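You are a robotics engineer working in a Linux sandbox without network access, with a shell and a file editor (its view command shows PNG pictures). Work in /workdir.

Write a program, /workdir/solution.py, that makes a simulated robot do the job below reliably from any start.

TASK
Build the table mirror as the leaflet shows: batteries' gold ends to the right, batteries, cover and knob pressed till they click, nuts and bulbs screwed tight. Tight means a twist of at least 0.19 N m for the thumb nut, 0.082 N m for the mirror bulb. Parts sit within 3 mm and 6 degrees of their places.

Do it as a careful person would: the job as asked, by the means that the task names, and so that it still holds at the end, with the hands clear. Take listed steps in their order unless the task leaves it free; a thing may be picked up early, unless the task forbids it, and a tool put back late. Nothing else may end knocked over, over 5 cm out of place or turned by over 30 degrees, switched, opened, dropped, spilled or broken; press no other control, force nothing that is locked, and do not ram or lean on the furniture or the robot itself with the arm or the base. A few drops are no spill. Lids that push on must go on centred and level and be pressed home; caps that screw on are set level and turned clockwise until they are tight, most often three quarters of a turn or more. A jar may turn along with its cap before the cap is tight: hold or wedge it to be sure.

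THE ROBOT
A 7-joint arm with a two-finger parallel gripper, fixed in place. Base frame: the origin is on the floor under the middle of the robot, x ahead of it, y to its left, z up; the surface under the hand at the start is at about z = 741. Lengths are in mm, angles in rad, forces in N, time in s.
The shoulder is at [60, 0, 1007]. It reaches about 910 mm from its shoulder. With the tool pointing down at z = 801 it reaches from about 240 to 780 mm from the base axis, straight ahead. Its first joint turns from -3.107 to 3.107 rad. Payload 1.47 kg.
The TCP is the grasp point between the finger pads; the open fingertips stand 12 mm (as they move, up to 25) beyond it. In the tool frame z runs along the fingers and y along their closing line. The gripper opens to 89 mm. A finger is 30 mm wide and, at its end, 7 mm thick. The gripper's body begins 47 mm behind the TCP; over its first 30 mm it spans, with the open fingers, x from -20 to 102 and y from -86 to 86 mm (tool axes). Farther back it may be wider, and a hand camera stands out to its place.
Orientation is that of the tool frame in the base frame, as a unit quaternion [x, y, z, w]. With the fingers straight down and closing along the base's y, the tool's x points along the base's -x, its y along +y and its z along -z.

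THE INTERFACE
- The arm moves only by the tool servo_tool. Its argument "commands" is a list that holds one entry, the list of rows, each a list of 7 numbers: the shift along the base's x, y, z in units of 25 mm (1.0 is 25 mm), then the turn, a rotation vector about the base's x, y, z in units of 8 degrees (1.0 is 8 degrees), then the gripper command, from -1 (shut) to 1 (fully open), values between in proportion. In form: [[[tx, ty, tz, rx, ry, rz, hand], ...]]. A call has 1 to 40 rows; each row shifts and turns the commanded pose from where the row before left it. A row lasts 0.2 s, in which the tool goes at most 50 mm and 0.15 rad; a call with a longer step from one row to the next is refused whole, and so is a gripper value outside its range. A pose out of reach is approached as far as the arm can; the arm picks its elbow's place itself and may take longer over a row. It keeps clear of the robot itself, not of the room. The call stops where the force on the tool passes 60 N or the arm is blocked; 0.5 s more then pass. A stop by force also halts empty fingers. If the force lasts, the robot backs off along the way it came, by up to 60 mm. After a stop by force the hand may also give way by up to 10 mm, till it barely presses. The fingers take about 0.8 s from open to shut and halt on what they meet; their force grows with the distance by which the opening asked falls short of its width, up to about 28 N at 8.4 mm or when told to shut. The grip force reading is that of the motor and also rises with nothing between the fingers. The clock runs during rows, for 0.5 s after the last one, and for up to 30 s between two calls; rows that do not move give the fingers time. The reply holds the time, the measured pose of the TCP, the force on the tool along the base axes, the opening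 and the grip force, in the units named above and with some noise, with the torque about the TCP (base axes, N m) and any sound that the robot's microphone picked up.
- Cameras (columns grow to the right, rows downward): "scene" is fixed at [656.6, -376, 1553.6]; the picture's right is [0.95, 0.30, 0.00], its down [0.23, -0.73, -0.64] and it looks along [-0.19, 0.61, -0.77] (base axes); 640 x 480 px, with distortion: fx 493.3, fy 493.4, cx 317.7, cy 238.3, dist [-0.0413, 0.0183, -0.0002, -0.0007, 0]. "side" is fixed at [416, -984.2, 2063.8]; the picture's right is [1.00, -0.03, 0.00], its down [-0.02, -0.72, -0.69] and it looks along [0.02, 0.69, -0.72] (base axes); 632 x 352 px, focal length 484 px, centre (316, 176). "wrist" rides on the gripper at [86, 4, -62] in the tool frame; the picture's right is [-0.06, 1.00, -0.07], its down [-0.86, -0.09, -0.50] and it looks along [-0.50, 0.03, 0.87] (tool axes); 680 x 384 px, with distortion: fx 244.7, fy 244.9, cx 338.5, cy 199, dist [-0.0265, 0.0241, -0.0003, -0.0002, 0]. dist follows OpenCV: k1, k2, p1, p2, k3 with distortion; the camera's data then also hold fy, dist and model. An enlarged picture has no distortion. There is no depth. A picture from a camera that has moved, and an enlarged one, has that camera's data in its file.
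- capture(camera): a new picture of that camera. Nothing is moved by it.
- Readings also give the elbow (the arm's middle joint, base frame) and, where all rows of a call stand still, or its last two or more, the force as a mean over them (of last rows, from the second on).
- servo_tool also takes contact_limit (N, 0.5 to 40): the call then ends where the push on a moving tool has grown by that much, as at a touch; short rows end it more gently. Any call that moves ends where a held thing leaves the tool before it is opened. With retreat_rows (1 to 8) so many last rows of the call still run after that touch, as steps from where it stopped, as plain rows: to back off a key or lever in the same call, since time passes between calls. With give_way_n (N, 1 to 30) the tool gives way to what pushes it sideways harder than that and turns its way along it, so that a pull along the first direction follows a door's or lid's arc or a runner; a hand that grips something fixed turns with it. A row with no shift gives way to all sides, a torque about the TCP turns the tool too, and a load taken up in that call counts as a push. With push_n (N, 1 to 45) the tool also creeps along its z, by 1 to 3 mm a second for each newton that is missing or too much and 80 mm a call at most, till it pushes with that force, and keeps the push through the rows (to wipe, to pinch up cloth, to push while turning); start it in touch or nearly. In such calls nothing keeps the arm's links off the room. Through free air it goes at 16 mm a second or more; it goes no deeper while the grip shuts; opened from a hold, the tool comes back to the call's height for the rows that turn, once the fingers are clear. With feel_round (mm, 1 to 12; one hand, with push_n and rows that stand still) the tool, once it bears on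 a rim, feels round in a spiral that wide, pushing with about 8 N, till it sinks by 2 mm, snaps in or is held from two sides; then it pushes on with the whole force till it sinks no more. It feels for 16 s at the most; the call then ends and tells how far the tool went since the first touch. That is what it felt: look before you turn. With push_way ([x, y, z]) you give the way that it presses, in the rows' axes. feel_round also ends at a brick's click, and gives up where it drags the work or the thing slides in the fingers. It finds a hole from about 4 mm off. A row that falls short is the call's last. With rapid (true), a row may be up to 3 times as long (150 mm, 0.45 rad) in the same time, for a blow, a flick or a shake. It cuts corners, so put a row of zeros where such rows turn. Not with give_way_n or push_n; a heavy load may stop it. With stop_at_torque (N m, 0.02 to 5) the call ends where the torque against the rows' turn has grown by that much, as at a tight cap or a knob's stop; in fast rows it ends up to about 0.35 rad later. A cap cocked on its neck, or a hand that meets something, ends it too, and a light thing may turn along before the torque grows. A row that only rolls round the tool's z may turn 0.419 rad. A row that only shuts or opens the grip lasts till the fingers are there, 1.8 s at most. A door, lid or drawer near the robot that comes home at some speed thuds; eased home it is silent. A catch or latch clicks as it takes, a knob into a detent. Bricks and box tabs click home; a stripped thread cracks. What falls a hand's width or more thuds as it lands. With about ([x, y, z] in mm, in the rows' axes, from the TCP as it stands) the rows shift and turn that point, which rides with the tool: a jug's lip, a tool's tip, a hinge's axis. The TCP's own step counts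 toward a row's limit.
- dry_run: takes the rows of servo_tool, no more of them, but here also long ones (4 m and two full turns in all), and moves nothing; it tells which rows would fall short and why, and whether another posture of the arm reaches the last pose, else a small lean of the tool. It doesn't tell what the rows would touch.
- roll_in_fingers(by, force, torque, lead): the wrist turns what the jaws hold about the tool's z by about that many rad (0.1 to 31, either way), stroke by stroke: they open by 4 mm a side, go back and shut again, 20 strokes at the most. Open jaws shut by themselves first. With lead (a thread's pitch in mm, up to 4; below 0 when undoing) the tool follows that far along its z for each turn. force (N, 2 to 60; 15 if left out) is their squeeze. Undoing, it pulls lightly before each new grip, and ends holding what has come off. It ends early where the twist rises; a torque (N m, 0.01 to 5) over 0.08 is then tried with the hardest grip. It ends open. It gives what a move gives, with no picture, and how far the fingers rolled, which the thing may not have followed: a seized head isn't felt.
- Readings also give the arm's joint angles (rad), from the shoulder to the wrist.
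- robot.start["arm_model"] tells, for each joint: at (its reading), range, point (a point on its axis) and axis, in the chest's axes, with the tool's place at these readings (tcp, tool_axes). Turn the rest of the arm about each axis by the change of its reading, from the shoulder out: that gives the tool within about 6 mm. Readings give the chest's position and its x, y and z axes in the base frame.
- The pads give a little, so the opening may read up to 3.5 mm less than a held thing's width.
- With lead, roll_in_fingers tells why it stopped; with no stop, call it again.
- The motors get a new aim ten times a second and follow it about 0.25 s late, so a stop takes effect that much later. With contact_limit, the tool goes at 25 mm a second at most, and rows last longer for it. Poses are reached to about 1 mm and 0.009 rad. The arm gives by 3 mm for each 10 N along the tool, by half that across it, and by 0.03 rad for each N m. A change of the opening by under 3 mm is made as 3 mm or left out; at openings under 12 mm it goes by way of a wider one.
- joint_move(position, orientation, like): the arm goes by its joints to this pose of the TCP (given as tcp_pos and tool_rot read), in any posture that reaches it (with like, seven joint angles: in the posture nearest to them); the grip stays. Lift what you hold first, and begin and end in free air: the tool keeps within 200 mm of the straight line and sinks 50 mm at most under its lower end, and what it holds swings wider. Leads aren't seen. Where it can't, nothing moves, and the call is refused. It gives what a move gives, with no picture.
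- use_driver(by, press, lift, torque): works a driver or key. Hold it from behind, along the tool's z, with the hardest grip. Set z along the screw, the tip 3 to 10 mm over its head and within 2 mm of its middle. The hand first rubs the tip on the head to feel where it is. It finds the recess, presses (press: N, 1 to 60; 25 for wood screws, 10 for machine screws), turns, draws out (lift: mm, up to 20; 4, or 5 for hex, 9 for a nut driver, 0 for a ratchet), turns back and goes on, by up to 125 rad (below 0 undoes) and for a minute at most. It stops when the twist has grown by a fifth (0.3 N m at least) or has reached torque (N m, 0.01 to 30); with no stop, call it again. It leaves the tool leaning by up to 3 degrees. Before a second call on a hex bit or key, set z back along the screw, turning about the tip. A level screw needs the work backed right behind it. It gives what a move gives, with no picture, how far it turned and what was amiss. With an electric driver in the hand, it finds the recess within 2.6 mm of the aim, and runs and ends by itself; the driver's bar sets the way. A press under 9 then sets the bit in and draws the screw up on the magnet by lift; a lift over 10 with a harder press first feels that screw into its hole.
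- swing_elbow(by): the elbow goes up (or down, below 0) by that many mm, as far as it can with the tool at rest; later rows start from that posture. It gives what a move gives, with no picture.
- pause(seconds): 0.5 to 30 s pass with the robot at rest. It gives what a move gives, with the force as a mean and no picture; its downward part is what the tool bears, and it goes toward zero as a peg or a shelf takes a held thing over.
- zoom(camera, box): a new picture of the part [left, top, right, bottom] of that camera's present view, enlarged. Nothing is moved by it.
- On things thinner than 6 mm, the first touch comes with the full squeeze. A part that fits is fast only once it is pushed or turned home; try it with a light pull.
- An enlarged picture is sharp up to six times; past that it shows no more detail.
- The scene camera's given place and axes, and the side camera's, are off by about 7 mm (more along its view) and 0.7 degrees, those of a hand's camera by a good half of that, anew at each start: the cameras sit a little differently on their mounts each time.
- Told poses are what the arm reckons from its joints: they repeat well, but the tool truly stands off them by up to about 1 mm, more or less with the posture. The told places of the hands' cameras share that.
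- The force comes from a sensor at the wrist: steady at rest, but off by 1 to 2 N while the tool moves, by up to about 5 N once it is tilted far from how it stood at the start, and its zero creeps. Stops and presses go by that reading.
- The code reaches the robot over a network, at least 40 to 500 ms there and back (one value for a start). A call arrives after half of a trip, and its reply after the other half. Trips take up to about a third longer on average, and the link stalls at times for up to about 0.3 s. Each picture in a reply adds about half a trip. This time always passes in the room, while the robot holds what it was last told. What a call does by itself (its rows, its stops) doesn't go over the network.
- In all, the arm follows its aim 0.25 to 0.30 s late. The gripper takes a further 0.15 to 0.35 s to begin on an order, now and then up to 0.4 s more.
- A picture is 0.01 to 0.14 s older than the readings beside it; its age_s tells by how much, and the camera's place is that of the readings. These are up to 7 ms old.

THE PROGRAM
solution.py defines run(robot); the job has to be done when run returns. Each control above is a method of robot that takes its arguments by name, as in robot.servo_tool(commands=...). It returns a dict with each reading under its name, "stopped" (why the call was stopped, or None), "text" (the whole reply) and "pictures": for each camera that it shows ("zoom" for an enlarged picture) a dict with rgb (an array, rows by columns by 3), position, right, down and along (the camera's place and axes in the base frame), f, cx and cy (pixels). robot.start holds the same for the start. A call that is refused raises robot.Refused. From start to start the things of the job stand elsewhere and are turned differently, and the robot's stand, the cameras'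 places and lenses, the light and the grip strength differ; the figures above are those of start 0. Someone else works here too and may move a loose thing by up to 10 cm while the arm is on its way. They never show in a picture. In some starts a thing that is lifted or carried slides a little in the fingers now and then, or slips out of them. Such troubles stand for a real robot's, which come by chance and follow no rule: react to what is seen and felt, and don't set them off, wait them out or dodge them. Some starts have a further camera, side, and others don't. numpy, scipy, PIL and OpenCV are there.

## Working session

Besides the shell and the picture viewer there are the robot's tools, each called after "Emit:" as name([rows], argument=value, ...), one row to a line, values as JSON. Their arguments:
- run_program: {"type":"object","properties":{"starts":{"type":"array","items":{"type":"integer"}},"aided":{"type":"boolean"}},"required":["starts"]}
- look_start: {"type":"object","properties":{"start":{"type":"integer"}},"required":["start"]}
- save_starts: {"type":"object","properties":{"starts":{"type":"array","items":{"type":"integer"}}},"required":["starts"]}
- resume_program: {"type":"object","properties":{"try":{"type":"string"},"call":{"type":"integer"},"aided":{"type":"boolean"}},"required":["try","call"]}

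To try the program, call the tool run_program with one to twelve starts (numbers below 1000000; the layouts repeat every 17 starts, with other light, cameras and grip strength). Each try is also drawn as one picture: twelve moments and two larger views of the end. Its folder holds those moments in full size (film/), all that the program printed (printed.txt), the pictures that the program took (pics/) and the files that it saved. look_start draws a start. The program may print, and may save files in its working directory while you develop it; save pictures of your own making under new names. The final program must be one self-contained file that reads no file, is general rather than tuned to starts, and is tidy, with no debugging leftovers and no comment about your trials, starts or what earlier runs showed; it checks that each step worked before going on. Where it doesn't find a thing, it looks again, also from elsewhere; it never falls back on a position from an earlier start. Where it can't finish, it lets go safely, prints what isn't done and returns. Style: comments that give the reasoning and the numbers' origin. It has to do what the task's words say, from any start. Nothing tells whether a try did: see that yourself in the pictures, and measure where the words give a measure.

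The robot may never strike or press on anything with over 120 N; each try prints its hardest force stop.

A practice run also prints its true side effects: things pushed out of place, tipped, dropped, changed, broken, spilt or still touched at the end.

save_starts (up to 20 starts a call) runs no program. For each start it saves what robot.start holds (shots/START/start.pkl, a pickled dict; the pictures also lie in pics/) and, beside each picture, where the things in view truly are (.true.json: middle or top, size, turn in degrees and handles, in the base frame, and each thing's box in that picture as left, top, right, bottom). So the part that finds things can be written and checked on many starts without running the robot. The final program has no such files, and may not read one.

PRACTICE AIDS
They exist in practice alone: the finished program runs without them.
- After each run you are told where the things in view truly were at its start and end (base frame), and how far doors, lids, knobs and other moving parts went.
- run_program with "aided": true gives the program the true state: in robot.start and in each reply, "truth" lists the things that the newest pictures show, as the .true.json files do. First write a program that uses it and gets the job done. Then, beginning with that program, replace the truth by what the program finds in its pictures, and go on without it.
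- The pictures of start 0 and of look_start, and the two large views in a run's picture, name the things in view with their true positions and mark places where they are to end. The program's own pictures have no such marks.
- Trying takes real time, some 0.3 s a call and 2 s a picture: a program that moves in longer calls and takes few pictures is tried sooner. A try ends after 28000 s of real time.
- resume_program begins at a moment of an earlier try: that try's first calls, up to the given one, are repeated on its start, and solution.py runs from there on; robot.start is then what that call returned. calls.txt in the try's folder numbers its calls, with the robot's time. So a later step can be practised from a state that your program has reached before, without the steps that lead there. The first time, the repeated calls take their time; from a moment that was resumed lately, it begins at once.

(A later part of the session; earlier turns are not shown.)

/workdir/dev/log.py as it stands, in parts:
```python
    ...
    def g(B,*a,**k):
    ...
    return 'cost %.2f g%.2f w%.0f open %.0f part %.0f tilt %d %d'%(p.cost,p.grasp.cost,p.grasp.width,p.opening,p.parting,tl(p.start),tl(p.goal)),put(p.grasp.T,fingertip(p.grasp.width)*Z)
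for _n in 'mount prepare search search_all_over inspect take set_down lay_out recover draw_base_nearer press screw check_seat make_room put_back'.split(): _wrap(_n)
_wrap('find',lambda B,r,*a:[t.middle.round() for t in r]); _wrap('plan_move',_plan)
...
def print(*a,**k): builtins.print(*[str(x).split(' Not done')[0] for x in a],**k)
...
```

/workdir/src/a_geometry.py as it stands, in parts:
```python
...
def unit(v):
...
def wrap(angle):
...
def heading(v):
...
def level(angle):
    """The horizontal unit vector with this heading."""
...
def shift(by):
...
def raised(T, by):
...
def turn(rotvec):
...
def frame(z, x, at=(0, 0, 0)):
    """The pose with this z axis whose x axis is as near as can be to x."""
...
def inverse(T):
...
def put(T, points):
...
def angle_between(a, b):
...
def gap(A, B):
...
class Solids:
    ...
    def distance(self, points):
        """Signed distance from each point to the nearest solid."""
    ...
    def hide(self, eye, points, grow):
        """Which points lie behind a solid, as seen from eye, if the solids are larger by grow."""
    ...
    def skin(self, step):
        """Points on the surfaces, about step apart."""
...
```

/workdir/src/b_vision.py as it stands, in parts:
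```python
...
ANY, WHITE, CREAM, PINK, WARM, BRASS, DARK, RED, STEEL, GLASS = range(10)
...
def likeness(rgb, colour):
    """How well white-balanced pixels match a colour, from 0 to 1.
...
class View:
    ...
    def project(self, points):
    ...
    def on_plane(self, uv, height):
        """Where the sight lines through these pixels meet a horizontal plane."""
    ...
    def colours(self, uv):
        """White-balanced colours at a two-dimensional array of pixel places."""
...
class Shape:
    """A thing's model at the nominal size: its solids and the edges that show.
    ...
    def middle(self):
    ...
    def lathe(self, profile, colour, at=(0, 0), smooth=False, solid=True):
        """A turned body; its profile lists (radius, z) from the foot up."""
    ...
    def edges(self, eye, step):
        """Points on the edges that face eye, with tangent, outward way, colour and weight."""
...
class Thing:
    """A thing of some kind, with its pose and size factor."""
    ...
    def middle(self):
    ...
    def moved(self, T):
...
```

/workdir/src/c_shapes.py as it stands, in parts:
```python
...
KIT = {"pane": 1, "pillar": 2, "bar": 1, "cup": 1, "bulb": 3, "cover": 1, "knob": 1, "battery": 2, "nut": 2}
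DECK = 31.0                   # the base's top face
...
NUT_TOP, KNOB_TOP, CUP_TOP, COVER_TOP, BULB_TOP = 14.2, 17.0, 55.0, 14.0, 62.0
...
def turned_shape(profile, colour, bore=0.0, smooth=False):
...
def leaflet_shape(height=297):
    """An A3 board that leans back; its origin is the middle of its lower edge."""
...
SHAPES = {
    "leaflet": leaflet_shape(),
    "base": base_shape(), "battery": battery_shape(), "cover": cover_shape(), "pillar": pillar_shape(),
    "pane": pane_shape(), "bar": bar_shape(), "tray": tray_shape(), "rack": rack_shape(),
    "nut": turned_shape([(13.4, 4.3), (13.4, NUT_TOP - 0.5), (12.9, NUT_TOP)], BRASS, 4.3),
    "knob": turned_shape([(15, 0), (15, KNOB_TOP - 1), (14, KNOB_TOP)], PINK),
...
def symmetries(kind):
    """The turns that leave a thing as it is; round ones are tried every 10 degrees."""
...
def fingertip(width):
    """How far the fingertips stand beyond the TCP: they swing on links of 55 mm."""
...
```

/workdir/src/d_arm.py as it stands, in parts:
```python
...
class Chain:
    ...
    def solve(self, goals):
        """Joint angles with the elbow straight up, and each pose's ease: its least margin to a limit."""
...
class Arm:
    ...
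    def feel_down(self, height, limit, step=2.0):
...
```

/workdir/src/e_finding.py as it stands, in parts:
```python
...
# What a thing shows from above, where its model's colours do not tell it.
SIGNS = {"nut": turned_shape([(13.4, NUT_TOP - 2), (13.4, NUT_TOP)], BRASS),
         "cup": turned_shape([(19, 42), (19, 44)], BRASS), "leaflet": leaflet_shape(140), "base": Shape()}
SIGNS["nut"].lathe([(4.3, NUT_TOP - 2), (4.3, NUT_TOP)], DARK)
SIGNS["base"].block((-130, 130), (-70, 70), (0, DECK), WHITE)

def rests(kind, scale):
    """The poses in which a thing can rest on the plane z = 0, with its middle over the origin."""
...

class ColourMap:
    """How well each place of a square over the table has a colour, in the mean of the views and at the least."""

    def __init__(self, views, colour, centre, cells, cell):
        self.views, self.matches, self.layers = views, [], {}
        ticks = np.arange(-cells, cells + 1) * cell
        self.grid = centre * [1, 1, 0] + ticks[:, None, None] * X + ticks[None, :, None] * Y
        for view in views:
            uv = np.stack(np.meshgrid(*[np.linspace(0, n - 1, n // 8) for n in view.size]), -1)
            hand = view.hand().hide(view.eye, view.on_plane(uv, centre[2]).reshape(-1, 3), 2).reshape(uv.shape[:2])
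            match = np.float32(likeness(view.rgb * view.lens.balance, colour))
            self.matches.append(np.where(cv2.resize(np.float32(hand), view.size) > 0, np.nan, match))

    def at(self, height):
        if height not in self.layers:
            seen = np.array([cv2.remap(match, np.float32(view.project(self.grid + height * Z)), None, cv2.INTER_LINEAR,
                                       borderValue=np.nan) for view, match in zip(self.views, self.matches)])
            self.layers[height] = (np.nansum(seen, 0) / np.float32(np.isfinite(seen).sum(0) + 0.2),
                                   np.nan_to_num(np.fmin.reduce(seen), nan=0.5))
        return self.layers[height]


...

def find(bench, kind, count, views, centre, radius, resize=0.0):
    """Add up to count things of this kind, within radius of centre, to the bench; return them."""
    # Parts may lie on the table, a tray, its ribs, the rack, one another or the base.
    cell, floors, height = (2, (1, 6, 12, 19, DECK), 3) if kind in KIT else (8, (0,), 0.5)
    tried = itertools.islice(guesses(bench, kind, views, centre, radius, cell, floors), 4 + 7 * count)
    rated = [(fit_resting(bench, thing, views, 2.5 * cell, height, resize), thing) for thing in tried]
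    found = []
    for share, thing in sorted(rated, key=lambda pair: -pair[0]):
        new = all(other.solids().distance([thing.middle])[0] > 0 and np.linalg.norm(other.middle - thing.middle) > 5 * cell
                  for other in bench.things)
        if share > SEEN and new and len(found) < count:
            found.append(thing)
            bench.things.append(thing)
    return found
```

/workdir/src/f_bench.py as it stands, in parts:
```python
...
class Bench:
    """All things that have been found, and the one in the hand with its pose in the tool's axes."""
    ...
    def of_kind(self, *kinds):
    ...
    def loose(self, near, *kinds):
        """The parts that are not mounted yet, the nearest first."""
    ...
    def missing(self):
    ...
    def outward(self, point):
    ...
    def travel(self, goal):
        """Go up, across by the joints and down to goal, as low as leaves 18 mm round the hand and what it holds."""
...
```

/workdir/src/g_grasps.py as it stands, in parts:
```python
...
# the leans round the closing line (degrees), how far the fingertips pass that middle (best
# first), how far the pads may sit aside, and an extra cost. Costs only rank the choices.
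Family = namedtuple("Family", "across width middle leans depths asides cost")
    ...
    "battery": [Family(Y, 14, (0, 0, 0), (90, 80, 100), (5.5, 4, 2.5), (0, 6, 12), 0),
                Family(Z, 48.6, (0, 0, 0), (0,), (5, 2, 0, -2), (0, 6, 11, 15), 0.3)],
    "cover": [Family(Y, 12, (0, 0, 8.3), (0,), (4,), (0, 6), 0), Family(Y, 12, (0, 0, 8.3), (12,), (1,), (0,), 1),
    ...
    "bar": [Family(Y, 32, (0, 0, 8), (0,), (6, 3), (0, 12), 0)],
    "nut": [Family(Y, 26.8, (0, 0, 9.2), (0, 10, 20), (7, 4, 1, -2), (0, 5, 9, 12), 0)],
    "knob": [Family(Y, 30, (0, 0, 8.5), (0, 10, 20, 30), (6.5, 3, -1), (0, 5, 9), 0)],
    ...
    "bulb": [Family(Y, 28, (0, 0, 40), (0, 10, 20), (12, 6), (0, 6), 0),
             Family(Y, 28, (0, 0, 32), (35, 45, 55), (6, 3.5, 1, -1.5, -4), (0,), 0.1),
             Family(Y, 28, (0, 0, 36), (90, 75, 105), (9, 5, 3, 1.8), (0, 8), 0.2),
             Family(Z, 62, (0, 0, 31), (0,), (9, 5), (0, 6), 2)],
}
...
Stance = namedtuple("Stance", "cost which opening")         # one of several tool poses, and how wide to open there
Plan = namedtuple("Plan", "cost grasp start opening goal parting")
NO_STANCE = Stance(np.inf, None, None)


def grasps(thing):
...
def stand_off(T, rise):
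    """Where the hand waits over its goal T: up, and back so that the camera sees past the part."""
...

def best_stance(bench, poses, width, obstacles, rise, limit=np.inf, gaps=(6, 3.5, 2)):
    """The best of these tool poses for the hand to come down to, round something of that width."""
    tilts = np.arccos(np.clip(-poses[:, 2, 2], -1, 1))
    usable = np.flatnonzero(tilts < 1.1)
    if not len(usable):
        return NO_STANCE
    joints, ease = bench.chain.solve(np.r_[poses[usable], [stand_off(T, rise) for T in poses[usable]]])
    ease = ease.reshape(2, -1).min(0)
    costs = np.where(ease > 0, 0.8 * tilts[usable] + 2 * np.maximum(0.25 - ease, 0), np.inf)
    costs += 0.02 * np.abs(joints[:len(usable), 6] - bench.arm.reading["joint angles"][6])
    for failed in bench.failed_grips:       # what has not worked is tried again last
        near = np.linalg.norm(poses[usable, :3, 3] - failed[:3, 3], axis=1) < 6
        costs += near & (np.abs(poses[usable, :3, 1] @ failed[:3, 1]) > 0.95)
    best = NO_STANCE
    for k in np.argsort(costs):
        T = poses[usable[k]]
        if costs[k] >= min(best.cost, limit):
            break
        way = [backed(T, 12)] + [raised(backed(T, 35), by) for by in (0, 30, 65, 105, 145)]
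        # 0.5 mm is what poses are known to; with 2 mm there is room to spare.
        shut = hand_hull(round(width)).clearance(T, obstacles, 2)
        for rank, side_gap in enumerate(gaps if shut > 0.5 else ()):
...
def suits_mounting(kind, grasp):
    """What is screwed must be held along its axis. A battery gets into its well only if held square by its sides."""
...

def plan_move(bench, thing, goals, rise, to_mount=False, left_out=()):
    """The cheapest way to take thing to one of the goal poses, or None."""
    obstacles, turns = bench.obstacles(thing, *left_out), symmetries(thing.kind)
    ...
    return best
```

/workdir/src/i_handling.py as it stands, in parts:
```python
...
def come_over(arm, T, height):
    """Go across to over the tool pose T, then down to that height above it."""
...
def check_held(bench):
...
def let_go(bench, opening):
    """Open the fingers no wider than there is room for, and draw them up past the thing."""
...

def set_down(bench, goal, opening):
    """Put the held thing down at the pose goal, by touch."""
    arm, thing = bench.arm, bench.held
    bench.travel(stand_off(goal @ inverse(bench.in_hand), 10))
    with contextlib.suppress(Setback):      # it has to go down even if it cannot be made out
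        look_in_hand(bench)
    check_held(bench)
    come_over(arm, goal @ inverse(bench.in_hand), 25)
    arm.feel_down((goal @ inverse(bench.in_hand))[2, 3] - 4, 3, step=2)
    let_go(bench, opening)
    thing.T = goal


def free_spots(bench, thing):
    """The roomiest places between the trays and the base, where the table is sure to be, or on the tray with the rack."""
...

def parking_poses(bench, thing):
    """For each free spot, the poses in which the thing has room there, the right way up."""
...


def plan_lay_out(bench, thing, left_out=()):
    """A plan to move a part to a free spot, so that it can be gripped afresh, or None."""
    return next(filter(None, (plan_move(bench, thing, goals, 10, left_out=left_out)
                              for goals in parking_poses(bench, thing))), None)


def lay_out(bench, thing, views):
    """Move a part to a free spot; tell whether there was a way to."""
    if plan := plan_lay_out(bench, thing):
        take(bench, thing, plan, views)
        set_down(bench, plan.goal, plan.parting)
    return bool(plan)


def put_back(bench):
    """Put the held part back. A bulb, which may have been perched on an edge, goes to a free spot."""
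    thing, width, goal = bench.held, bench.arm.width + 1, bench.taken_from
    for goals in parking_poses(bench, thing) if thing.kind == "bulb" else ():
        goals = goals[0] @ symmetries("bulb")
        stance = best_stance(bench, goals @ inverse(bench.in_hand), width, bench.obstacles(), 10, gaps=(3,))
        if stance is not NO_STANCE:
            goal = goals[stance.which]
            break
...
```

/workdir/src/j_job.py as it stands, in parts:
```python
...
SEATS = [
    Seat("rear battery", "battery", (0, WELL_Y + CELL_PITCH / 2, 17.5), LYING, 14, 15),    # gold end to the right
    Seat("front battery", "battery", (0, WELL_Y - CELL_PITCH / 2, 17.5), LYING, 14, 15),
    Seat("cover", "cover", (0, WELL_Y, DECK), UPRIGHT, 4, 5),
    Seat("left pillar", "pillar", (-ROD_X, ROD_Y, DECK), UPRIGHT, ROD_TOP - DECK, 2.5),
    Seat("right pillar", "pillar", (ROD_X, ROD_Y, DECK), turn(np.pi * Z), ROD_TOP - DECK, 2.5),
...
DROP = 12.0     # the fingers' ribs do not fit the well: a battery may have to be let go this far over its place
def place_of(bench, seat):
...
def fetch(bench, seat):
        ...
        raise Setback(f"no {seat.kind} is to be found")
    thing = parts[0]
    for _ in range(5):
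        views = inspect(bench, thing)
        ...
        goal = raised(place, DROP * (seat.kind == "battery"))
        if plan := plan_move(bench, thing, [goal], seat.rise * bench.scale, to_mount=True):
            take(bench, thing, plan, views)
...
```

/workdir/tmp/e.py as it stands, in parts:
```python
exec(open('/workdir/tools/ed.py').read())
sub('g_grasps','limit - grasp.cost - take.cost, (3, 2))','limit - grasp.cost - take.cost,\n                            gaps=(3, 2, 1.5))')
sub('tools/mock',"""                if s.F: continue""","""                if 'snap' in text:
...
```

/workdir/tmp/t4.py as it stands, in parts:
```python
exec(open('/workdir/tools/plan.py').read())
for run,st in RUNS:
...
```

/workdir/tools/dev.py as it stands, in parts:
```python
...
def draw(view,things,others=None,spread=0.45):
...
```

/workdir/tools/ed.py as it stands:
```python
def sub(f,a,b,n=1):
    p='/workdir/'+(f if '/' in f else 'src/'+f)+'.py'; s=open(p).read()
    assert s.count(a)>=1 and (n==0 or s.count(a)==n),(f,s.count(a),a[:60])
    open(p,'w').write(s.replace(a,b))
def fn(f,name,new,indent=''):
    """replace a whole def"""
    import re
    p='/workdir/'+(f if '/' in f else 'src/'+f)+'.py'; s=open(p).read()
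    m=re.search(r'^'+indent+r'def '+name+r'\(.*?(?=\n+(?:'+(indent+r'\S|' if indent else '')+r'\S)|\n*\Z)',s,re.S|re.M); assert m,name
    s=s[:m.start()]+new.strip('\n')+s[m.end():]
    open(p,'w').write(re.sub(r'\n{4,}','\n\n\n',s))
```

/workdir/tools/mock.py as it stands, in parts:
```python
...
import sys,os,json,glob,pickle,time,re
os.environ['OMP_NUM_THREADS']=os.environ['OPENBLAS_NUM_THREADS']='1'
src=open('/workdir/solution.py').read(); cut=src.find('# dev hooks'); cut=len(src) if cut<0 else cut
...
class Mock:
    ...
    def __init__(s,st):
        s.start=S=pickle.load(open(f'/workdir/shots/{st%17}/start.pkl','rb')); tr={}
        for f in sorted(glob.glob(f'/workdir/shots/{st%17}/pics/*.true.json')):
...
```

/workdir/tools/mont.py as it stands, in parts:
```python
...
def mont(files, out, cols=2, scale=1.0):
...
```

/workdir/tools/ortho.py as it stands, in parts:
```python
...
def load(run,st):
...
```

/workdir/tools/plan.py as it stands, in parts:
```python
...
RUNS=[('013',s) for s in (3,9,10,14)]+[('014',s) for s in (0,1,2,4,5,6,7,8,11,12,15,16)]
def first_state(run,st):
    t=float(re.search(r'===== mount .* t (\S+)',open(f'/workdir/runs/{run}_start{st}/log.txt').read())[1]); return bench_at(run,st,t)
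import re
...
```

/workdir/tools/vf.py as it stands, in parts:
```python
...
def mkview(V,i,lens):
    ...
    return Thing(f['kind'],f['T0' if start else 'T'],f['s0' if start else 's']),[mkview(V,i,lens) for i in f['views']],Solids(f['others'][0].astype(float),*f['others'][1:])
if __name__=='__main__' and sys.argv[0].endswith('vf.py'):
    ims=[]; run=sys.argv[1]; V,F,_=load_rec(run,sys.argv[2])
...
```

View /workdir/tmp/a.png

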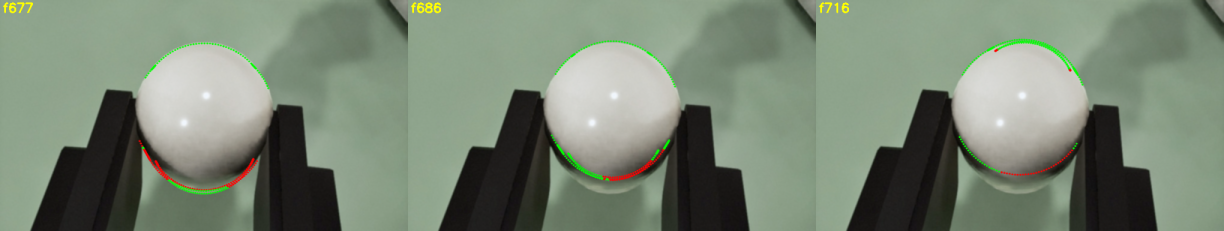

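```bash
cd /workdir && cp -r src tmp/src_014 && cat > tmp/e1.py <<'E'
exec(open('/workdir/tools/ed.py').read())
sub('g_grasps','''                Family(Z, 48.6, (0, 0, 0), (0,), (5, 2, 0, -2), (0, 6, 11, 15), 0.3)],''',
'''                Family(Z, 48.6, (0, 0, 0), (0,), (5, 2, 0, -2), (0, 6, 11, 15), 0.3),
                *(Family(Y, 14, (0, 0, z), (45, 60, 120, 135), (4,), (13,), 0) for z in (-14, -7, 0, 7, 14))],
'''.rstrip('\n'))
sub('g_grasps','(0, 10, 20), (7, 4, 1, -2), (0, 5, 9, 12), 0)','(0, 10, 20, 30), (7, 4, 1), (0, 5, 9, 12), 0)')
sub('g_grasps','''             Family(Y, 28, (0, 0, 32), (35, 45, 55), (6, 3.5, 1, -1.5, -4), (0,), 0.1),
             Family(Y, 28, (0, 0, 36), (90, 75, 105), (9, 5, 3, 1.8), (0, 8), 0.2),
             Family(Z, 62, (0, 0, 31), (0,), (9, 5), (0, 6), 2)],''',
'''             Family(Y, 28, (0, 0, 32), (35, 45, 55), (6, 3.5, 1, -1.5), (0,), 0.1),
             Family(Y, 28, (0, 0, 36), (90, 75, 105, 60, 120), (9, 5, 2, 0, -2), (0, 12), 0.2),
             Family(Z, 62, (0, 0, 31), (0,), (9, 5, 2), (0, 6), 1.5)],''')
sub('g_grasps','''# first), how far the pads may sit aside, and an extra cost. Costs only rank the choices.''',
'''# first), how far the pads may sit aside, and an extra cost. Costs only rank the choices. The
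# pads give by 2 mm, so they must overlap a flat face by 5. Leaning, a finger's corner fits a gap.''')
sub('g_grasps','''NO_STANCE = Stance(np.inf, None, None)
''','''NO_STANCE = Stance(np.inf, None, None)
STEEPEST = 1.1      # leaning farther, the hand's body is on the table
''')
sub('g_grasps','''def best_stance(''','''def tilts_of(poses):
    return np.arccos(np.clip(-poses[:, 2, 2], -1, 1))


def best_stance(''')
sub('g_grasps','''    tilts = np.arccos(np.clip(-poses[:, 2, 2], -1, 1))
    usable = np.flatnonzero(tilts < 1.1)
''','''    tilts = tilts_of(poses)
    usable = np.flatnonzero(tilts < STEEPEST)
''')
sub('g_grasps','''    joints, ease = bench.chain.solve(np.r_[poses[usable], [stand_off(T, rise) for T in poses[usable]]])
    ease = ease.reshape(2, -1).min(0)
''','''    joints, ease = bench.chain.solve([poses[usable], raised(poses[usable], rise + 12),
                                      [stand_off(T, rise) for T in poses[usable]]])
    ease = ease.reshape(3, -1).min(0)
''')
sub('g_grasps','''        near = np.linalg.norm(poses[usable, :3, 3] - failed[:3, 3], axis=1) < 6
        costs += near & (np.abs(poses[usable, :3, 1] @ failed[:3, 1]) > 0.95)
''','''        away = np.linalg.norm(poses[usable, :3, 3] - failed[:3, 3], axis=1)
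        costs += 0.5 * (away < 2) + (away < 6) * (np.abs(poses[usable, :3, 1] @ failed[:3, 1]) > 0.95)
''')
fn('g_grasps','plan_move','''
def plan_move(bench, thing, choices, rise, to_mount=False, left_out=(), limit=np.inf):
    """The cheapest way to take thing to a goal pose, from the first list of them that has a way, or None."""
    obstacles, turns = bench.obstacles(thing, *left_out), symmetries(thing.kind)
    if thing.lying and len(turns) > 2:
        thing.T = frame(thing.T[:3, 2], Z, thing.T[:3, 3])
    starts, best = thing.T @ turns, None
    options = [grasp for grasp in grasps(thing) if not to_mount or suits_mounting(thing.kind, grasp)]
    taking = functools.cache(lambda k: best_stance(bench, starts @ options[k].T, options[k].width, obstacles, 22))
    for goals in choices:
        ends = np.concatenate([goal @ turns for goal in goals])
        if to_mount and thing.kind == "battery":        # from a leaning finger it would roll off askew
            ends = ends[np.abs(ends[:, 2, 1]) < 1e-3]
        for k, grasp in enumerate(options):
            if grasp.cost >= limit or tilts_of(ends @ grasp.T).min() >= STEEPEST or taking(k) is NO_STANCE:
                continue
            cost = grasp.cost + taking(k).cost
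            leave = best_stance(bench, ends @ grasp.T, grasp.width, obstacles, rise, limit - cost, gaps=(3, 2, 1.5))
            if leave is not NO_STANCE:
                limit = cost + leave.cost
                best = Plan(limit, grasp, starts[taking(k).which], taking(k).opening, ends[leave.which], leave.opening)
        if best:
            break
    return best
''')
fn('i_handling','set_down','''
def set_down(bench, goal, opening):
    """Put the held thing down at the pose goal. That goes by touch, as it may have slid down in the fingers."""
    arm, thing = bench.arm, bench.held
    tool = goal @ inverse(bench.in_hand)
    bench.travel(raised(tool, 30))
    check_held(bench)
    come_over(arm, tool, 25)
    arm.feel_down(tool[2, 3] - 8, 3, step=2)
    let_go(bench, opening)
    thing.T = goal
''')
fn('i_handling','parking_poses','''
def parking_poses(bench, thing, rest):
    """For each free spot, the poses in which the thing has room there, on the face that it has in rest."""
    obstacles = bench.obstacles(thing)
    round_about_z = rest[2, 2] > 0.5 and len(symmetries(thing.kind)) > 2
    for spot in free_spots(bench, thing):
        goals = [shift(spot) @ turn(np.radians(yaw) * Z) @ rest for yaw in range(0, 1 if round_about_z else 360, 30)]
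        if goals := [T for T in goals if obstacles.distance(thing.moved(raised(T, 8)).skin()).min() > 6]:
            yield goals
''')
fn('i_handling','plan_lay_out','''
def plan_lay_out(bench, thing, left_out=()):
    """A plan to move a part to a free spot, the right way up, so that it can be gripped afresh, or None.

    To stand a fallen part up, the hand must lean far along it. In the open that
    costs about 2; where it costs more, the part is first laid out in the open.
    """
    right, *wrong = rests(thing.kind, thing.scale)
    choices = list(parking_poses(bench, thing, right))
    if thing.lying and wrong:
        def standing_up(T):
            return plan_move(bench, thing.moved(T), choices, 10, left_out=[thing, *left_out], limit=2.5)

        if plan := standing_up(thing.T):
            return plan
        rest = max(wrong, key=lambda T: T[2, :3] @ thing.T[2, :3])
        top_to_robot = (T for goals in parking_poses(bench, thing, rest)
                        for T in sorted(goals, key=lambda T: T[:3, 2] @ bench.outward(T[:3, 3]))[:7])
        stages = itertools.islice(([T] for T in top_to_robot if standing_up(T)), 2)
        return plan_move(bench, thing, itertools.chain(stages, choices), 10, left_out=left_out)
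    return plan_move(bench, thing, choices, 10, left_out=left_out)
''')
sub('i_handling','''    for goals in parking_poses(bench, thing) if thing.kind == "bulb" else ():''','''    for goals in parking_poses(bench, thing, rests("bulb", thing.scale)[0]) if thing.kind == "bulb" else ():''')
sub('j_job','plan_move(bench, thing, [goal],','plan_move(bench, thing, [[goal]],')
sub('j_job','    thing = parts[0]\n','    thing = min(parts, key=lambda part: part.lying)     # those that stand go first, and leave more room\n')
E
python3 tmp/e1.py && cat > tools/lay.py <<'E'
"""offline: plan the fetches of the small parts from the first state"""
import os; os.environ['OMP_NUM_THREADS']=os.environ['OPENBLAS_NUM_THREADS']='1'
exec(open('/workdir/tools/plan.py').read())
def desc(p):
    tl=lambda T: round(np.degrees(angle_between((T@p.grasp.T)[:3,2],-Z)))
    return '%.1f(w%d o%d t%d/%d %s)'%(p.cost,p.grasp.width,p.opening-p.grasp.width+.5,tl(p.start),tl(p.goal),','.join('%d'%round(x) for x in put(p.grasp.T,fingertip(p.grasp.width)*Z)))
def play(B,st):
    out=[]; t0=time.time()
    for seat in SEATS:
        place=place_of(B,seat); parts=B.loose(place[:3,3],seat.kind)
        if not parts: continue
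        th=min(parts,key=lambda p:p.lying); ev=[]
        for _ in range(5):
            if p:=plan_move(B,th,[[raised(place,DROP*(seat.kind=='battery'))]],seat.rise*B.scale,to_mount=True):
                if p.cost>1.2: ev.append('M'+desc(p))
                break
            if p:=plan_lay_out(B,th):
                th.T=p.goal
                if seat.kind!='battery' or p.cost>1.2: ev.append(('L' if th.lying else 'U')+desc(p))
            else: ev.append('NONE'); break
        th.T=place; B.mounted.append(th)
        if ev: out.append(seat.kind+' '+' '.join(ev))
    print(st,'%.0fs'%(time.time()-t0),'; '.join(out),flush=True)
if __name__=='__main__':
    for run,st in sorted(RUNS,key=lambda p:p[1]):
        if str(st) in sys.argv[1:]: play(first_state(run,st)[0],st)
E
(timeout 550 python3 tools/lay.py 0 1 2 3 4 5 6 7 > tmp/o1 2>&1 & timeout 550 python3 tools/lay.py 8 9 10 11 12 14 15 16 > tmp/o2 2>&1; wait); cat tmp/o1 tmp/o2
```

```text
0 19s battery M1.3(w13 o12 t0/0 4,0,0); battery L3.4(w13 o12 t29/30 3,0,-20) M1.3(w13 o12 t0/0 -4,0,0); bulb L1.5(w26 o12 t20/0 0,0,34) U2.0(w26 o12 t35/55 -1,0,30)
1 21s battery L3.6(w52 o12 t10/0 2,15,0); battery L1.6(w52 o7 t10/0 2,0,0); nut U0.6(w28 o12 t0/0 5,0,3); bulb U0.3(w30 o12 t10/10 2,0,31); bulb L1.6(w30 o12 t16/18 0,0,39) U2.1(w30 o12 t35/55 -3,0,33)
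2 12s battery L2.7(w13 o7 t29/30 3,0,-27); bulb U0.6(w27 o12 t20/20 -4,0,28); bulb U2.4(w27 o12 t31/60 -2,0,35)
3 10s battery M1.7(w14 o7 t10/0 2,0,0); battery M1.7(w14 o7 t10/0 2,0,0); nut U0.2(w27 o12 t0/0 -5,0,2)
4 28s battery L1.8(w52 o7 t1/0 -2,11,0); nut U0.6(w28 o12 t0/0 -9,0,3); bulb L1.1(w29 o7 t1/0 2,0,39) U2.1(w29 o12 t35/55 -3,0,32); bulb L2.2(w66 o12 t10/0 -2,0,33) U2.1(w29 o12 t35/55 -3,0,32)
5 19s battery NONE; bulb L2.6(w63 o7 t2/0 -2,6,32) U1.7(w28 o12 t35/55 -3,0,31)
6 25s battery L1.6(w51 o12 t3/0 -2,11,0); battery L2.3(w51 o4 t20/0 2,0,0); bulb L1.2(w29 o12 t20/10 -2,0,38) U2.1(w29 o12 t35/55 -3,0,32); bulb L2.3(w65 o7 t20/0 -9,6,33) U2.1(w29 o12 t35/55 -3,0,32)
7 12s battery L1.7(w49 o12 t30/0 2,-6,0); bulb L1.4(w28 o12 t20/0 0,0,37) U2.5(w28 o12 t36/55 1,0,34)
8 26s nut U1.5(w26 o12 t20/20 -5,0,10); bulb L1.7(w27 o7 t10/0 -2,0,35) U2.2(w27 o12 t36/55 1,0,32); bulb L1.9(w27 o12 t11/0 -2,0,35) U2.2(w27 o12 t36/55 1,0,32)
9 12s battery L2.1(w50 o4 t10/10 2,6,0); bulb U0.3(w29 o12 t10/10 2,0,30)
10 9s battery M1.5(w13 o12 t0/0 4,0,0); battery M1.5(w13 o12 t0/0 4,0,0)
11 13s battery L1.5(w49 o12 t10/0 2,-6,0); nut U0.2(w27 o12 t0/0 5,0,2); nut U0.6(w27 o12 t0/0 9,0,2)
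12 21s battery M1.4(w13 o12 t0/0 4,0,0); battery M1.4(w13 o12 t0/0 4,0,0); bulb L0.7(w27 o12 t10/0 -5,0,35) U2.0(w27 o12 t30/60 -2,0,34)
14 13s battery M1.2(w13 o12 t0/0 -4,0,0); battery L1.9(w47 o4 t20/0 2,0,0) M1.2(w13 o12 t0/0 -4,0,0); bulb U0.3(w27 o12 t10/10 2,0,27)
15 40s battery M1.5(w13 o12 t0/0 4,0,0); battery L1.7(w45 o7 t10/0 2,0,0) M1.5(w13 o12 t0/0 4,0,0); nut NONE; nut U1.6(w25 o7 t0/0 -12,0,2); bulb L0.7(w26 o7 t10/0 -9,0,34) U2.4(w26 o12 t35/55 -1,0,29); bulb L1.3(w26 o12 t3/0 2,0,34) U1.9(w26 o12 t35/55 -1,0,29)
16 26s battery L2.6(w48 o4 t30/0 2,-6,0); nut U0.5(w26 o12 t0/0 -5,0,5) U0.0(w26 o12 t0/0 0,0,2) U0.0(w26 o12 t0/0 0,0,2) U0.0(w26 o12 t0/0 0,0,2) U0.0(w26 o12 t0/0 0,0,2); bulb U0.3(w27 o12 t10/10 2,0,28); bulb L1.2(w27 o7 t12/0 2,0,36) U2.2(w27 o12 t35/55 -3,0,30)
```

```bash
cd /workdir && cat > tools/det.py <<'E'
"""offline detection on the recorded survey views"""
import os; os.environ['OMP_NUM_THREADS']=os.environ['OPENBLAS_NUM_THREADS']='1'
exec(open('/workdir/tools/plan.py').read()); cv2.setNumThreads(1)
def case(run,st):
    f=f'/workdir/tmp/case_{run}_{st}.pkl'
    if not os.path.exists(f):
        B,V,F,O=first_state(run,st); L=open(f'/workdir/runs/{run}_start{st}/log.txt').read(); L=L[:L.index('===== mount')]
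        fs=[F[int(n)] for n in re.findall(r'fit (\d+) tray v\d+\+8',L)]; seen={}; fs=list({tuple(f['views']):f for f in fs[::-1]}.values())[::-1]; last=fs[-1]['views'][-1]
        for o in O:
            if o[0]=='truth' and o[2]<=last:
                for t in o[3]:
                    if not any(k[0]==t['name'] and np.abs(np.subtract(k[1:],t['centre'])).max()<3 for k in seen): seen[(t['name'],*t['centre'])]=t
        pickle.dump(dict(V={i:V[i] for i in range(last+1)},trays=[(f['T0'],f['views']) for f in fs],truth=list(seen.values()),things=[(t.kind,t.T,t.scale) for t in B.things],table=B.table,lens=(B.lens.seat,B.lens.told_seat,B.lens.balance)),open(f,'wb'))
    C=pickle.load(open(f,'rb')); start=pickle.load(open(f'/workdir/shots/{st%17}/start.pkl','rb'))
    class R:
        def capture(s,camera): return start
    r=R(); r.start=start; B=Bench(r); B.lens.seat,B.lens.told_seat,B.lens.balance=C['lens']; B.table=C['table']
    C['all']=[Thing(*t) for t in C['things']]; B.things=[t for t in C['all'] if t.kind in('base','leaflet')]; B.base=B.things[0]
    C['trays']=[(Thing('tray',T,B.scale),[mkview(C['V'],i,B.lens) for i in vs]) for T,vs in C['trays']]; B.things+=[t for t,_ in C['trays']]
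    return B,C
def score(B,C):
    out=[]; T=[t for t in C['truth'] if t['name'].split()[-1] in KIT]; used=[]
    for t in T:
        k=t['name'].split()[-1]; m=[x for x in B.of_kind(k) if np.linalg.norm(x.middle-t['centre'])<5]
        used+=m
        if not m: out.append(f"MISS {k} {np.int32(t['centre'])} t{t['tilt']}")
    out+=[f'FALSE {x.kind} {x.middle.round()}' for x in B.of_kind(*KIT) if x not in used]
    return out+([f'truth has {len(T)}'] if len(T)!=14 else [])
def each(f):
    import multiprocessing as mp
    R=[r for r in sorted(RUNS,key=lambda p:p[1]) if not sys.argv[1:] or str(r[1]) in sys.argv[1:]]
    with mp.get_context('fork').Pool(2) as p:
        for r,o in zip(R,p.starmap(f,R,1)):
            if o: print(r[1],o)
E
cat > tmp/d1.py <<'E'
exec(open('/workdir/tools/det.py').read())
def f(run,st):
    B,C=case(run,st); t0=time.time()
    for tray,views in C['trays']:
        for kind,count in B.missing().items(): find(B,kind,count,views,np.r_[tray.middle[:2],B.table+40],170)
    o=score(B,C)
    for t in C['truth']:
        if 'tray' in t['name']:
            x=min((x for x in C['all'] if x.kind=='tray'),key=lambda x:np.linalg.norm(x.middle-t['centre'])); o.append('%s %.0f s%.3f'%((x.middle-t['centre'])[:2].round(1),(np.degrees(heading(x.T[:3,0]))-t['yaw']+90)%180-90,t['size'][0]/270/B.scale))
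    return '%.0fs '%(time.time()-t0)+'; '.join(o)
each(f)
E
timeout 580 python3 tmp/d1.py
```

```text
0 25s [ 0.9 -0.4] 1 s0.999; [0.4 0.4] 0 s0.999
1 24s MISS pane [206 666 814] t0; FALSE pane [212. 662. 815.]; [-0.1  0.2] 0 s1.000; [-0.6  0.1] -0 s1.000
2 27s MISS cup [ 692 -158  767] t0; [-1.5 -0.9] -0 s0.999; [-0.6  0.4] 0 s0.999
3 24s [-0.1 -0.1] -0 s1.001; [0.3 0.4] 0 s1.001
4 26s MISS cup [ 612 -128  769] t0; [-0.5  0. ] -1 s1.000; [-0.2 -0.1] 0 s1.000
5 24s [1.8 3.8] 0 s0.998; [-0.8  0.4] 0 s0.998
6 24s MISS pane [195 522 807] t0; FALSE pane [200. 519. 806.]; [0.5 0.5] 0 s0.999; [1.2 0.4] -0 s0.999
7 24s MISS cup [687  28 774] t0; [ 0.3 -1.2] -0 s0.999; [ 0.9 -0.4] -0 s0.999
8 24s MISS bulb [632 371 762] t90; [ 0.2 -0.3] 0 s0.996; [ 0.6 -0. ] 0 s0.996
9 23s [1.5 2. ] 0 s1.001; [ 0.2 -0.3] -0 s1.001
10 23s MISS bulb [ 535 -460  776] t0; [ 1.2 -1.1] 1 s1.000; [ 1.8 -0.1] 1 s1.000
11 24s MISS pane [305 467 817] t0; MISS bulb [660 128 764] t94; MISS bulb [ 767 -103  786] t0; FALSE pane [309. 461. 816.]; [-0.1 -0. ] -0 s1.000; [0.2 1.7] -0 s1.000
12 25s MISS cup [ 634 -131  773] t0; MISS cover [581 -82 753] t0; MISS nut [633 -47 753] t0; [-0.8 -0.7] -0 s1.000; [ 0.7 -1.4] -0 s1.000
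14 23s [0.4 0.6] -0 s0.996; [-0.7 -0.2] -0 s0.996
15 23s [0.5 0.1] -0 s0.999; [ 1.3 -1.2] -0 s0.999
16 24s [-0.3  0.3] 0 s1.000; [-0.5 -0.4] -0 s1.000
```

```bash
cd /workdir && cat > tmp/d2.py <<'E'
exec(open('/workdir/tools/det.py').read())
ims=[]
def crop(v,p,r=55):
    uv=v.project(np.array(p,float)); k=r*v.f/put(inverse(v.T),p)[2]
    M=np.float32([[k/90,0,uv[0]-k],[0,k/90,uv[1]-k]]); return cv2.warpAffine(draw(v,[]),M,(180,180),flags=cv2.WARP_INVERSE_MAP|cv2.INTER_LINEAR)
for run,st,p in (('014',12,[610,-85,760]),('014',2,[692,-158,767]),('014',7,[687,28,774]),('014',11,[767,-103,786]),('013',10,[535,-460,776])):
    B,C=case(run,st); tray,views=min(C['trays'],key=lambda x:np.linalg.norm(x[0].middle-p))
    ims+=[crop(v,p,90 if st==12 else 50) for v in views]
mont(ims,'/workdir/tmp/a.png',8,1.0)
E
python3 tmp/d2.py
```

```text
(no output)
```

View /workdir/tmp/a.png

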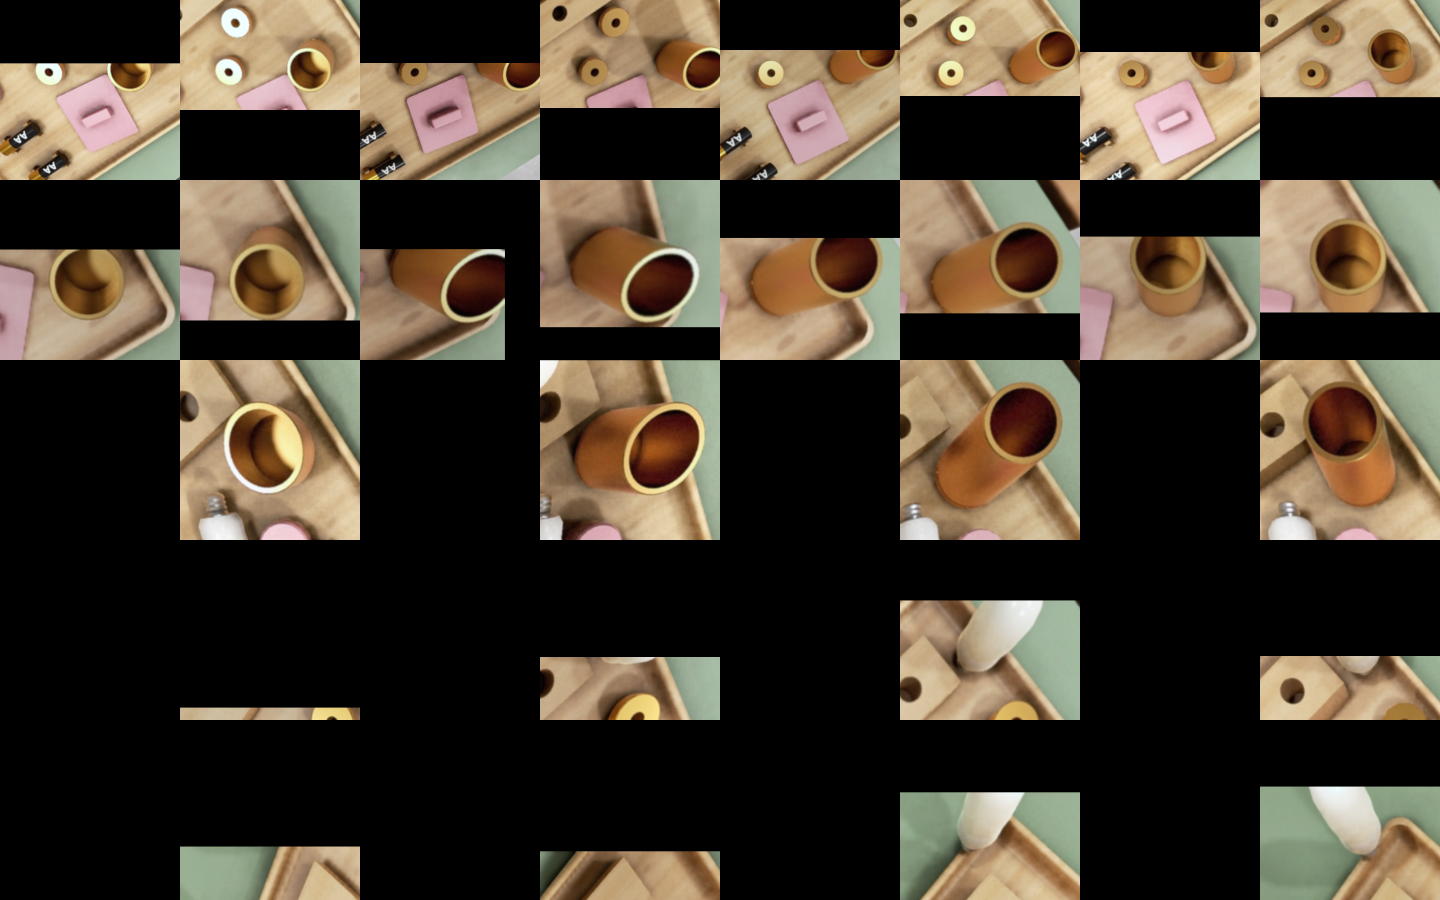

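```bash
cd /workdir && cat > tmp/e2.py <<'E'
exec(open('/workdir/tools/ed.py').read())
p='/workdir/src/e_finding.py'; s=open(p).read()
a,b=s.index('class ColourMap'),s.index('def find(')
s=s[:a]+'''class Plans:
    """The views, laid on horizontal squares over the table. Only what is at a square's height coincides on it."""

    def __init__(self, views, centre, cells, cell):
        self.views, self.cell = views, cell
        ticks = np.arange(-cells, cells + 1) * cell
        self.grid = centre * [1, 1, 0] + ticks[:, None, None] * X + ticks[None, :, None] * Y
        self.masks = []             # not a number where the hand is in the picture
        for view in views:
            uv = np.stack(np.meshgrid(*[np.linspace(0, n - 1, n // 8) for n in view.size]), -1)
            hand = view.hand().hide(view.eye, view.on_plane(uv, centre[2]).reshape(-1, 3), 2).reshape(uv.shape[:2])
            self.masks.append(np.where(cv2.resize(np.float32(hand), view.size) > 0, np.float32(np.nan), np.float32(0)))
        self.matches, self.colours, self.edges = map(functools.cache, (self._matches, self._colours, self._edges))

    def _lay(self, pictures, height):
        return np.array([cv2.remap(picture, np.float32(view.project(self.grid + height * Z)), None, cv2.INTER_LINEAR,
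                                   borderValue=(np.nan,) * 3) for view, picture in zip(self.views, pictures)])

    @staticmethod
    def _mean(layers):
        return np.nansum(layers, 0) / np.float32(np.isfinite(layers).sum(0) + 0.2)

    def _matches(self, colour):
        return [np.float32(likeness(view.rgb * view.lens.balance, colour)) + mask for view, mask in zip(self.views, self.masks)]

    def _colours(self, colour, height):
        """How well each place has the colour, in the mean of the views and at the least."""
        seen = self._lay(self.matches(colour), height)
        return self._mean(seen), np.nan_to_num(np.fmin.reduce(seen), nan=0.5)

    def _edges(self, height):
        """Each place's edge as a complex number: its strength, up to 1, and twice its normal's heading."""
        roots = np.sqrt(self._lay([view.rgb + mask[..., None] for view, mask in zip(self.views, self.masks)], height) + 8)
        squares = (np.gradient(roots, axis=1) + 1j * np.gradient(roots, axis=2)) ** 2
        return self._mean(squares.sum(3) / (np.abs(squares).sum(3) + EDGE))


def guesses(bench, kind, views, centre, radius, cell, floors):
    """Poses, the likeliest first, where the kind's outline shows as edges and its colours fill it and end there."""
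    shape, scale, found = SIGNS.get(kind, SHAPES[kind]), 1.0 if kind == "leaflet" else bench.scale, []
    inner, border = int(radius / cell), int(SHAPES[kind].radius * scale / cell) + 3
    plans = Plans(views, centre, inner + border, cell)

    def probes(points):
        """For each point, its height and the window of a square that it sweeps as the thing is shifted."""
        for i, j, k in np.rint(points / cell).astype(int):
            yield bench.table + k * cell, np.s_[border + i:i - border, border + j:j - border]

    for face, rest in enumerate(rests(kind, scale)):
        rows = shape.edges(put(inverse(rest), 3000 * Z) / scale, shape.radius / 6)
        coloured, half_span = rows[:, 9] != ANY, np.hypot(*put(rest, rows[:, :3] * scale).T[:2]).max()
        yaws = np.arange(0, 2 * np.pi / (len(symmetries(kind)) if rest[2, 2] > 0.5 else 1), 2 * cell / half_span)
        for yaw, floor in itertools.product(yaws, floors):
            if kind == "leaflet" and level(yaw + np.pi / 2) @ bench.outward(centre) < 0.2:
                continue        # it faces the robot
            score, T = np.zeros((2 * inner + 1,) * 2, np.float32), raised(turn(yaw * Z), floor * scale) @ rest
            points, outward = put(T, rows[:, :3] * scale), unit(rows[:, 6:9] @ T[:3, :3].T * [1, 1, 0])
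            for outside, by in enumerate((-cell, 1.3 * cell)):
                for colour, (height, window) in zip(rows[coloured, 9], probes((points + by * outward)[coloured])):
                    score += (1 - 2 * outside) / coloured.sum() * plans.colours(colour, height)[outside][window]
            for (x, y, _), (height, window) in zip(outward, probes(points)) if kind in KIT else ():
                score += EW / len(points) * (complex(x, -y) ** 2 * plans.edges(height)[window]).real
            for i, j in np.argwhere((score > 0.15) & (score == cv2.dilate(score, np.ones((9, 9))))):
                found.append((score[i, j], face, yaw, shift([*centre[:2] + cell * (np.array([i, j]) - inner), 0]) @ T))
    kept = []
    for _, face, yaw, T in sorted(found, key=lambda guess: -guess[0]):
        thing = Thing(kind, T, scale)
        if all(face != f or abs(wrap(yaw - a)) > 1.2 or np.hypot(*(thing.middle - p)[:2]) > 6 * cell for f, a, p in kept):
            kept.append((face, yaw, thing.middle))
            thing.score=_
            yield thing
EDGE,EW=0.5,1.0

'''+s[b:]
open(p,'w').write(s)
sub('e_finding','''SIGNS = {"nut": turned_shape([(13.4, NUT_TOP - 2), (13.4, NUT_TOP)], BRASS),
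         "cup": turned_shape([(19, 42), (19, 44)], BRASS), "leaflet": leaflet_shape(140), "base": Shape()}
SIGNS["nut"].lathe([(4.3, NUT_TOP - 2), (4.3, NUT_TOP)], DARK)
''','''SIGNS = {"leaflet": leaflet_shape(140), "base": Shape()}
''')
sub('c_shapes','(12.9, NUT_TOP)], BRASS, 4.3)','(12.9, NUT_TOP)], ANY, 4.3)')
E
python3 tmp/e2.py; cat > tmp/d3.py <<'E'
exec(open('/workdir/tools/det.py').read())
def f(run,st):
    B,C=case(run,st); t0=time.time(); out=[]
    for kind in KIT:
        T=[t for t in C['truth'] if t['name'].split()[-1]==kind]
        tray,views=min(C['trays'],key=lambda x:np.linalg.norm(x[0].middle-T[0]['centre']))
        G=list(itertools.islice(guesses(B,kind,views,np.r_[tray.middle[:2],B.table+40],170,2,(1,6,12,19,DECK)),25))
        bad=max([g.score for g in G if all(np.hypot(*(g.middle-t['centre'])[:2])>g.shape.radius for t in T)],default=0); o=''
        for t in T:
            r=[i for i,g in enumerate(G) if np.hypot(*(g.middle-t['centre'])[:2])<6 and (g.lying==(t['tilt']>45) or kind=='battery')]
            o+=(' %d:%d'%(r[0],100*G[r[0]].score)+('z%+d'%dz if abs(dz:=G[r[0]].middle[2]-t['centre'][2])>4 else '')) if r else ' --'
        out.append(kind[:3]+o+'/%d'%(100*bad))
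    return '%.0fs '%(time.time()-t0)+' '.join(out)
each(f)
E
timeout 580 python3 tmp/d3.py
```

```text
0 18s pan 0:147z-739/68 pil 0:162z-739 1:155z-739/65 bar 0:143z-741/45 cup 0:63z-740/31 bul 2:122z-743 0:136z-739 3:120z-737/80 cov 0:168z-739/57 kno 0:171z-740/71 bat 1:112z-738 0:120z-740/58 nut 0:61z-739 1:61z-739/53
1 21s pan 0:139z-740/64 pil 0:157z-740 1:153z-740/71 bar 0:149z-742/45 cup 0:62z-741/33 bul 1:125z-737 2:124z-737 0:127z-740/70 cov 0:158z-740/56 kno 0:159z-740/61 bat 1:117z-741 0:133z-741/54 nut 1:65z-740 0:73z-740/52
2 20s pan 0:153z-732/61 pil 1:156z-733 0:171z-733/66 bar 0:142z-735/47 cup 0:64z-734/27 bul 0:138z-733 3:122z-730 2:122z-727/74 cov 0:136z-738/55 kno 0:158z-733/61 bat 1:107z-731 0:115z-733/57 nut 1:63z-733 0:69z-733/47
3 20s pan 0:150z-740/75 pil 1:163z-741 0:169z-741/66 bar 0:144z-743/45 cup 0:60z-741/28 bul 0:131z-737 1:123z-743 2:122z-737/71 cov 0:155z-746/44 kno 0:167z-741/68 bat 0:123z-741 1:120z-739/57 nut 2:56z-741 1:58z-741/60
4 21s pan 0:131z-738/63 pil 1:148z-732 0:153z-732/64 bar 0:151z-734/48 cup 0:63z-733/28 bul 2:129z-732 0:137z-731 1:129z-732/71 cov 0:144z-733/51 kno 0:167z-732/61 bat 1:115z-731 0:116z-733/65 nut 2:56z-732 0:69z-732/57
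5 21s pan 0:141z-737/55 pil 1:164z-737 0:165z-737/0 bar 0:140z-739/43 cup 0:61z-738/30 bul 0:128z-737 1:124z-734 3:90z-731/79 cov 0:155z-737/56 kno 0:166z-738/107 bat 0:112z-736 1:107z-738/55 nut 1:67z-737 0:69z-737/53
6 21s pan --/61 pil 1:163z-734 0:164z-734/69 bar 0:146z-736/41 cup 0:62z-736/28 bul 1:128z-735 0:141z-734 4:108z-734/81 cov 0:157z-735/51 kno 0:163z-735/73 bat 0:124z-735 1:124z-735/59 nut 1:59z-735 0:65z-735/55
7 20s pan 1:128z-744/64 pil 0:154z-739 1:151z-739/71 bar 0:142z-741/49 cup 0:64z-740/32 bul 0:138z-738 2:120z-736 3:108z-739/78 cov 0:161z-739/49 kno 0:174z-740/65 bat 1:114z-740 0:117z-745/57 nut 1:62z-739 0:64z-739/55
8 20s pan 0:133z-747/62 pil 1:146z-748 0:151z-748/0 bar 0:151z-749/51 cup 0:66z-748/34 bul -- 0:148z-747 1:134z-743/76 cov 0:160z-748/51 kno 0:176z-747/60 bat 1:115z-748 0:122z-748/64 nut 2:50z-748 0:71z-748/55
9 21s pan 0:167z-742/64 pil 1:156z-742 0:170z-742/73 bar 0:144z-744/46 cup 0:65z-743/29 bul 1:117z-739 0:117z-739 2:117z-739/0 cov 0:167z-742/46 kno 0:157z-742/61 bat 0:122z-742 1:120z-746/53 nut 2:55z-742 0:67z-742/55
10 20s pan 0:134z-729/70 pil 1:154z-729 0:160z-729/0 bar 0:145z-730/46 cup 0:62z-729/29 bul 0:127z-726 1:124z-727 4:78z-744/64 cov 0:146z-729/44 kno 0:169z-729/72 bat 0:120z-734 1:107z-733/52 nut 1:56z-729 0:61z-729/52
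11 20s pan --/65 pil 1:155z-748 0:158z-748/0 bar 0:144z-750/43 cup 0:64z-749/33 bul -- 0:115z-745 --/77 cov 0:166z-748/50 kno 0:169z-748/67 bat 1:117z-749 0:123z-754/55 nut 1:64z-748 0:69z-748/54
12 19s pan 0:164z-740/70 pil 1:157z-740 0:164z-740/71 bar 0:153z-742/48 cup 0:61z-740/33 bul 2:101z-739 0:128z-738 1:117z-737/76 cov 0:158z-740/51 kno 0:171z-739/71 bat 0:108z-744 1:105z-744/54 nut 1:65z-740 0:66z-740/50
14 19s pan 0:156z-740/55 pil 0:175z-740 1:166z-740/61 bar 0:148z-742/43 cup 0:64z-741/33 bul 0:129z-738 1:124z-738 2:122z-741/79 cov 0:172z-741/55 kno 0:174z-740/69 bat 0:130z-739 1:110z-741/57 nut 1:57z-741 0:62z-741/50
15 18s pan 0:142z-735/74 pil 0:160z-734 1:145z-734/0 bar 0:139z-736/48 cup 0:62z-735/31 bul 0:140z-731 3:122z-737 1:126z-729/81 cov 0:152z-734/52 kno 0:167z-734/74 bat 1:119z-735 0:120z-735/55 nut 0:65z-734 1:57z-734/55
16 20s pan 0:152z-745/61 pil 1:143z-745 0:150z-745/65 bar 0:161z-747/47 cup 0:67z-746/34 bul 1:136z-742 2:130z-742 0:136z-741/77 cov 0:175z-745/55 kno 0:178z-745/63 bat 0:123z-743 1:115z-745/55 nut 1:64z-744 0:70z-744/54/workdir/src/e_finding.py:62: RuntimeWarning: invalid value encountered in divide
  return self._mean(squares.sum(3) / (np.abs(squares).sum(3) + EDGE))
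/workdir/src/e_finding.py:62: RuntimeWarning: invalid value encountered in divide
  return self._mean(squares.sum(3) / (np.abs(squares).sum(3) + EDGE))
```

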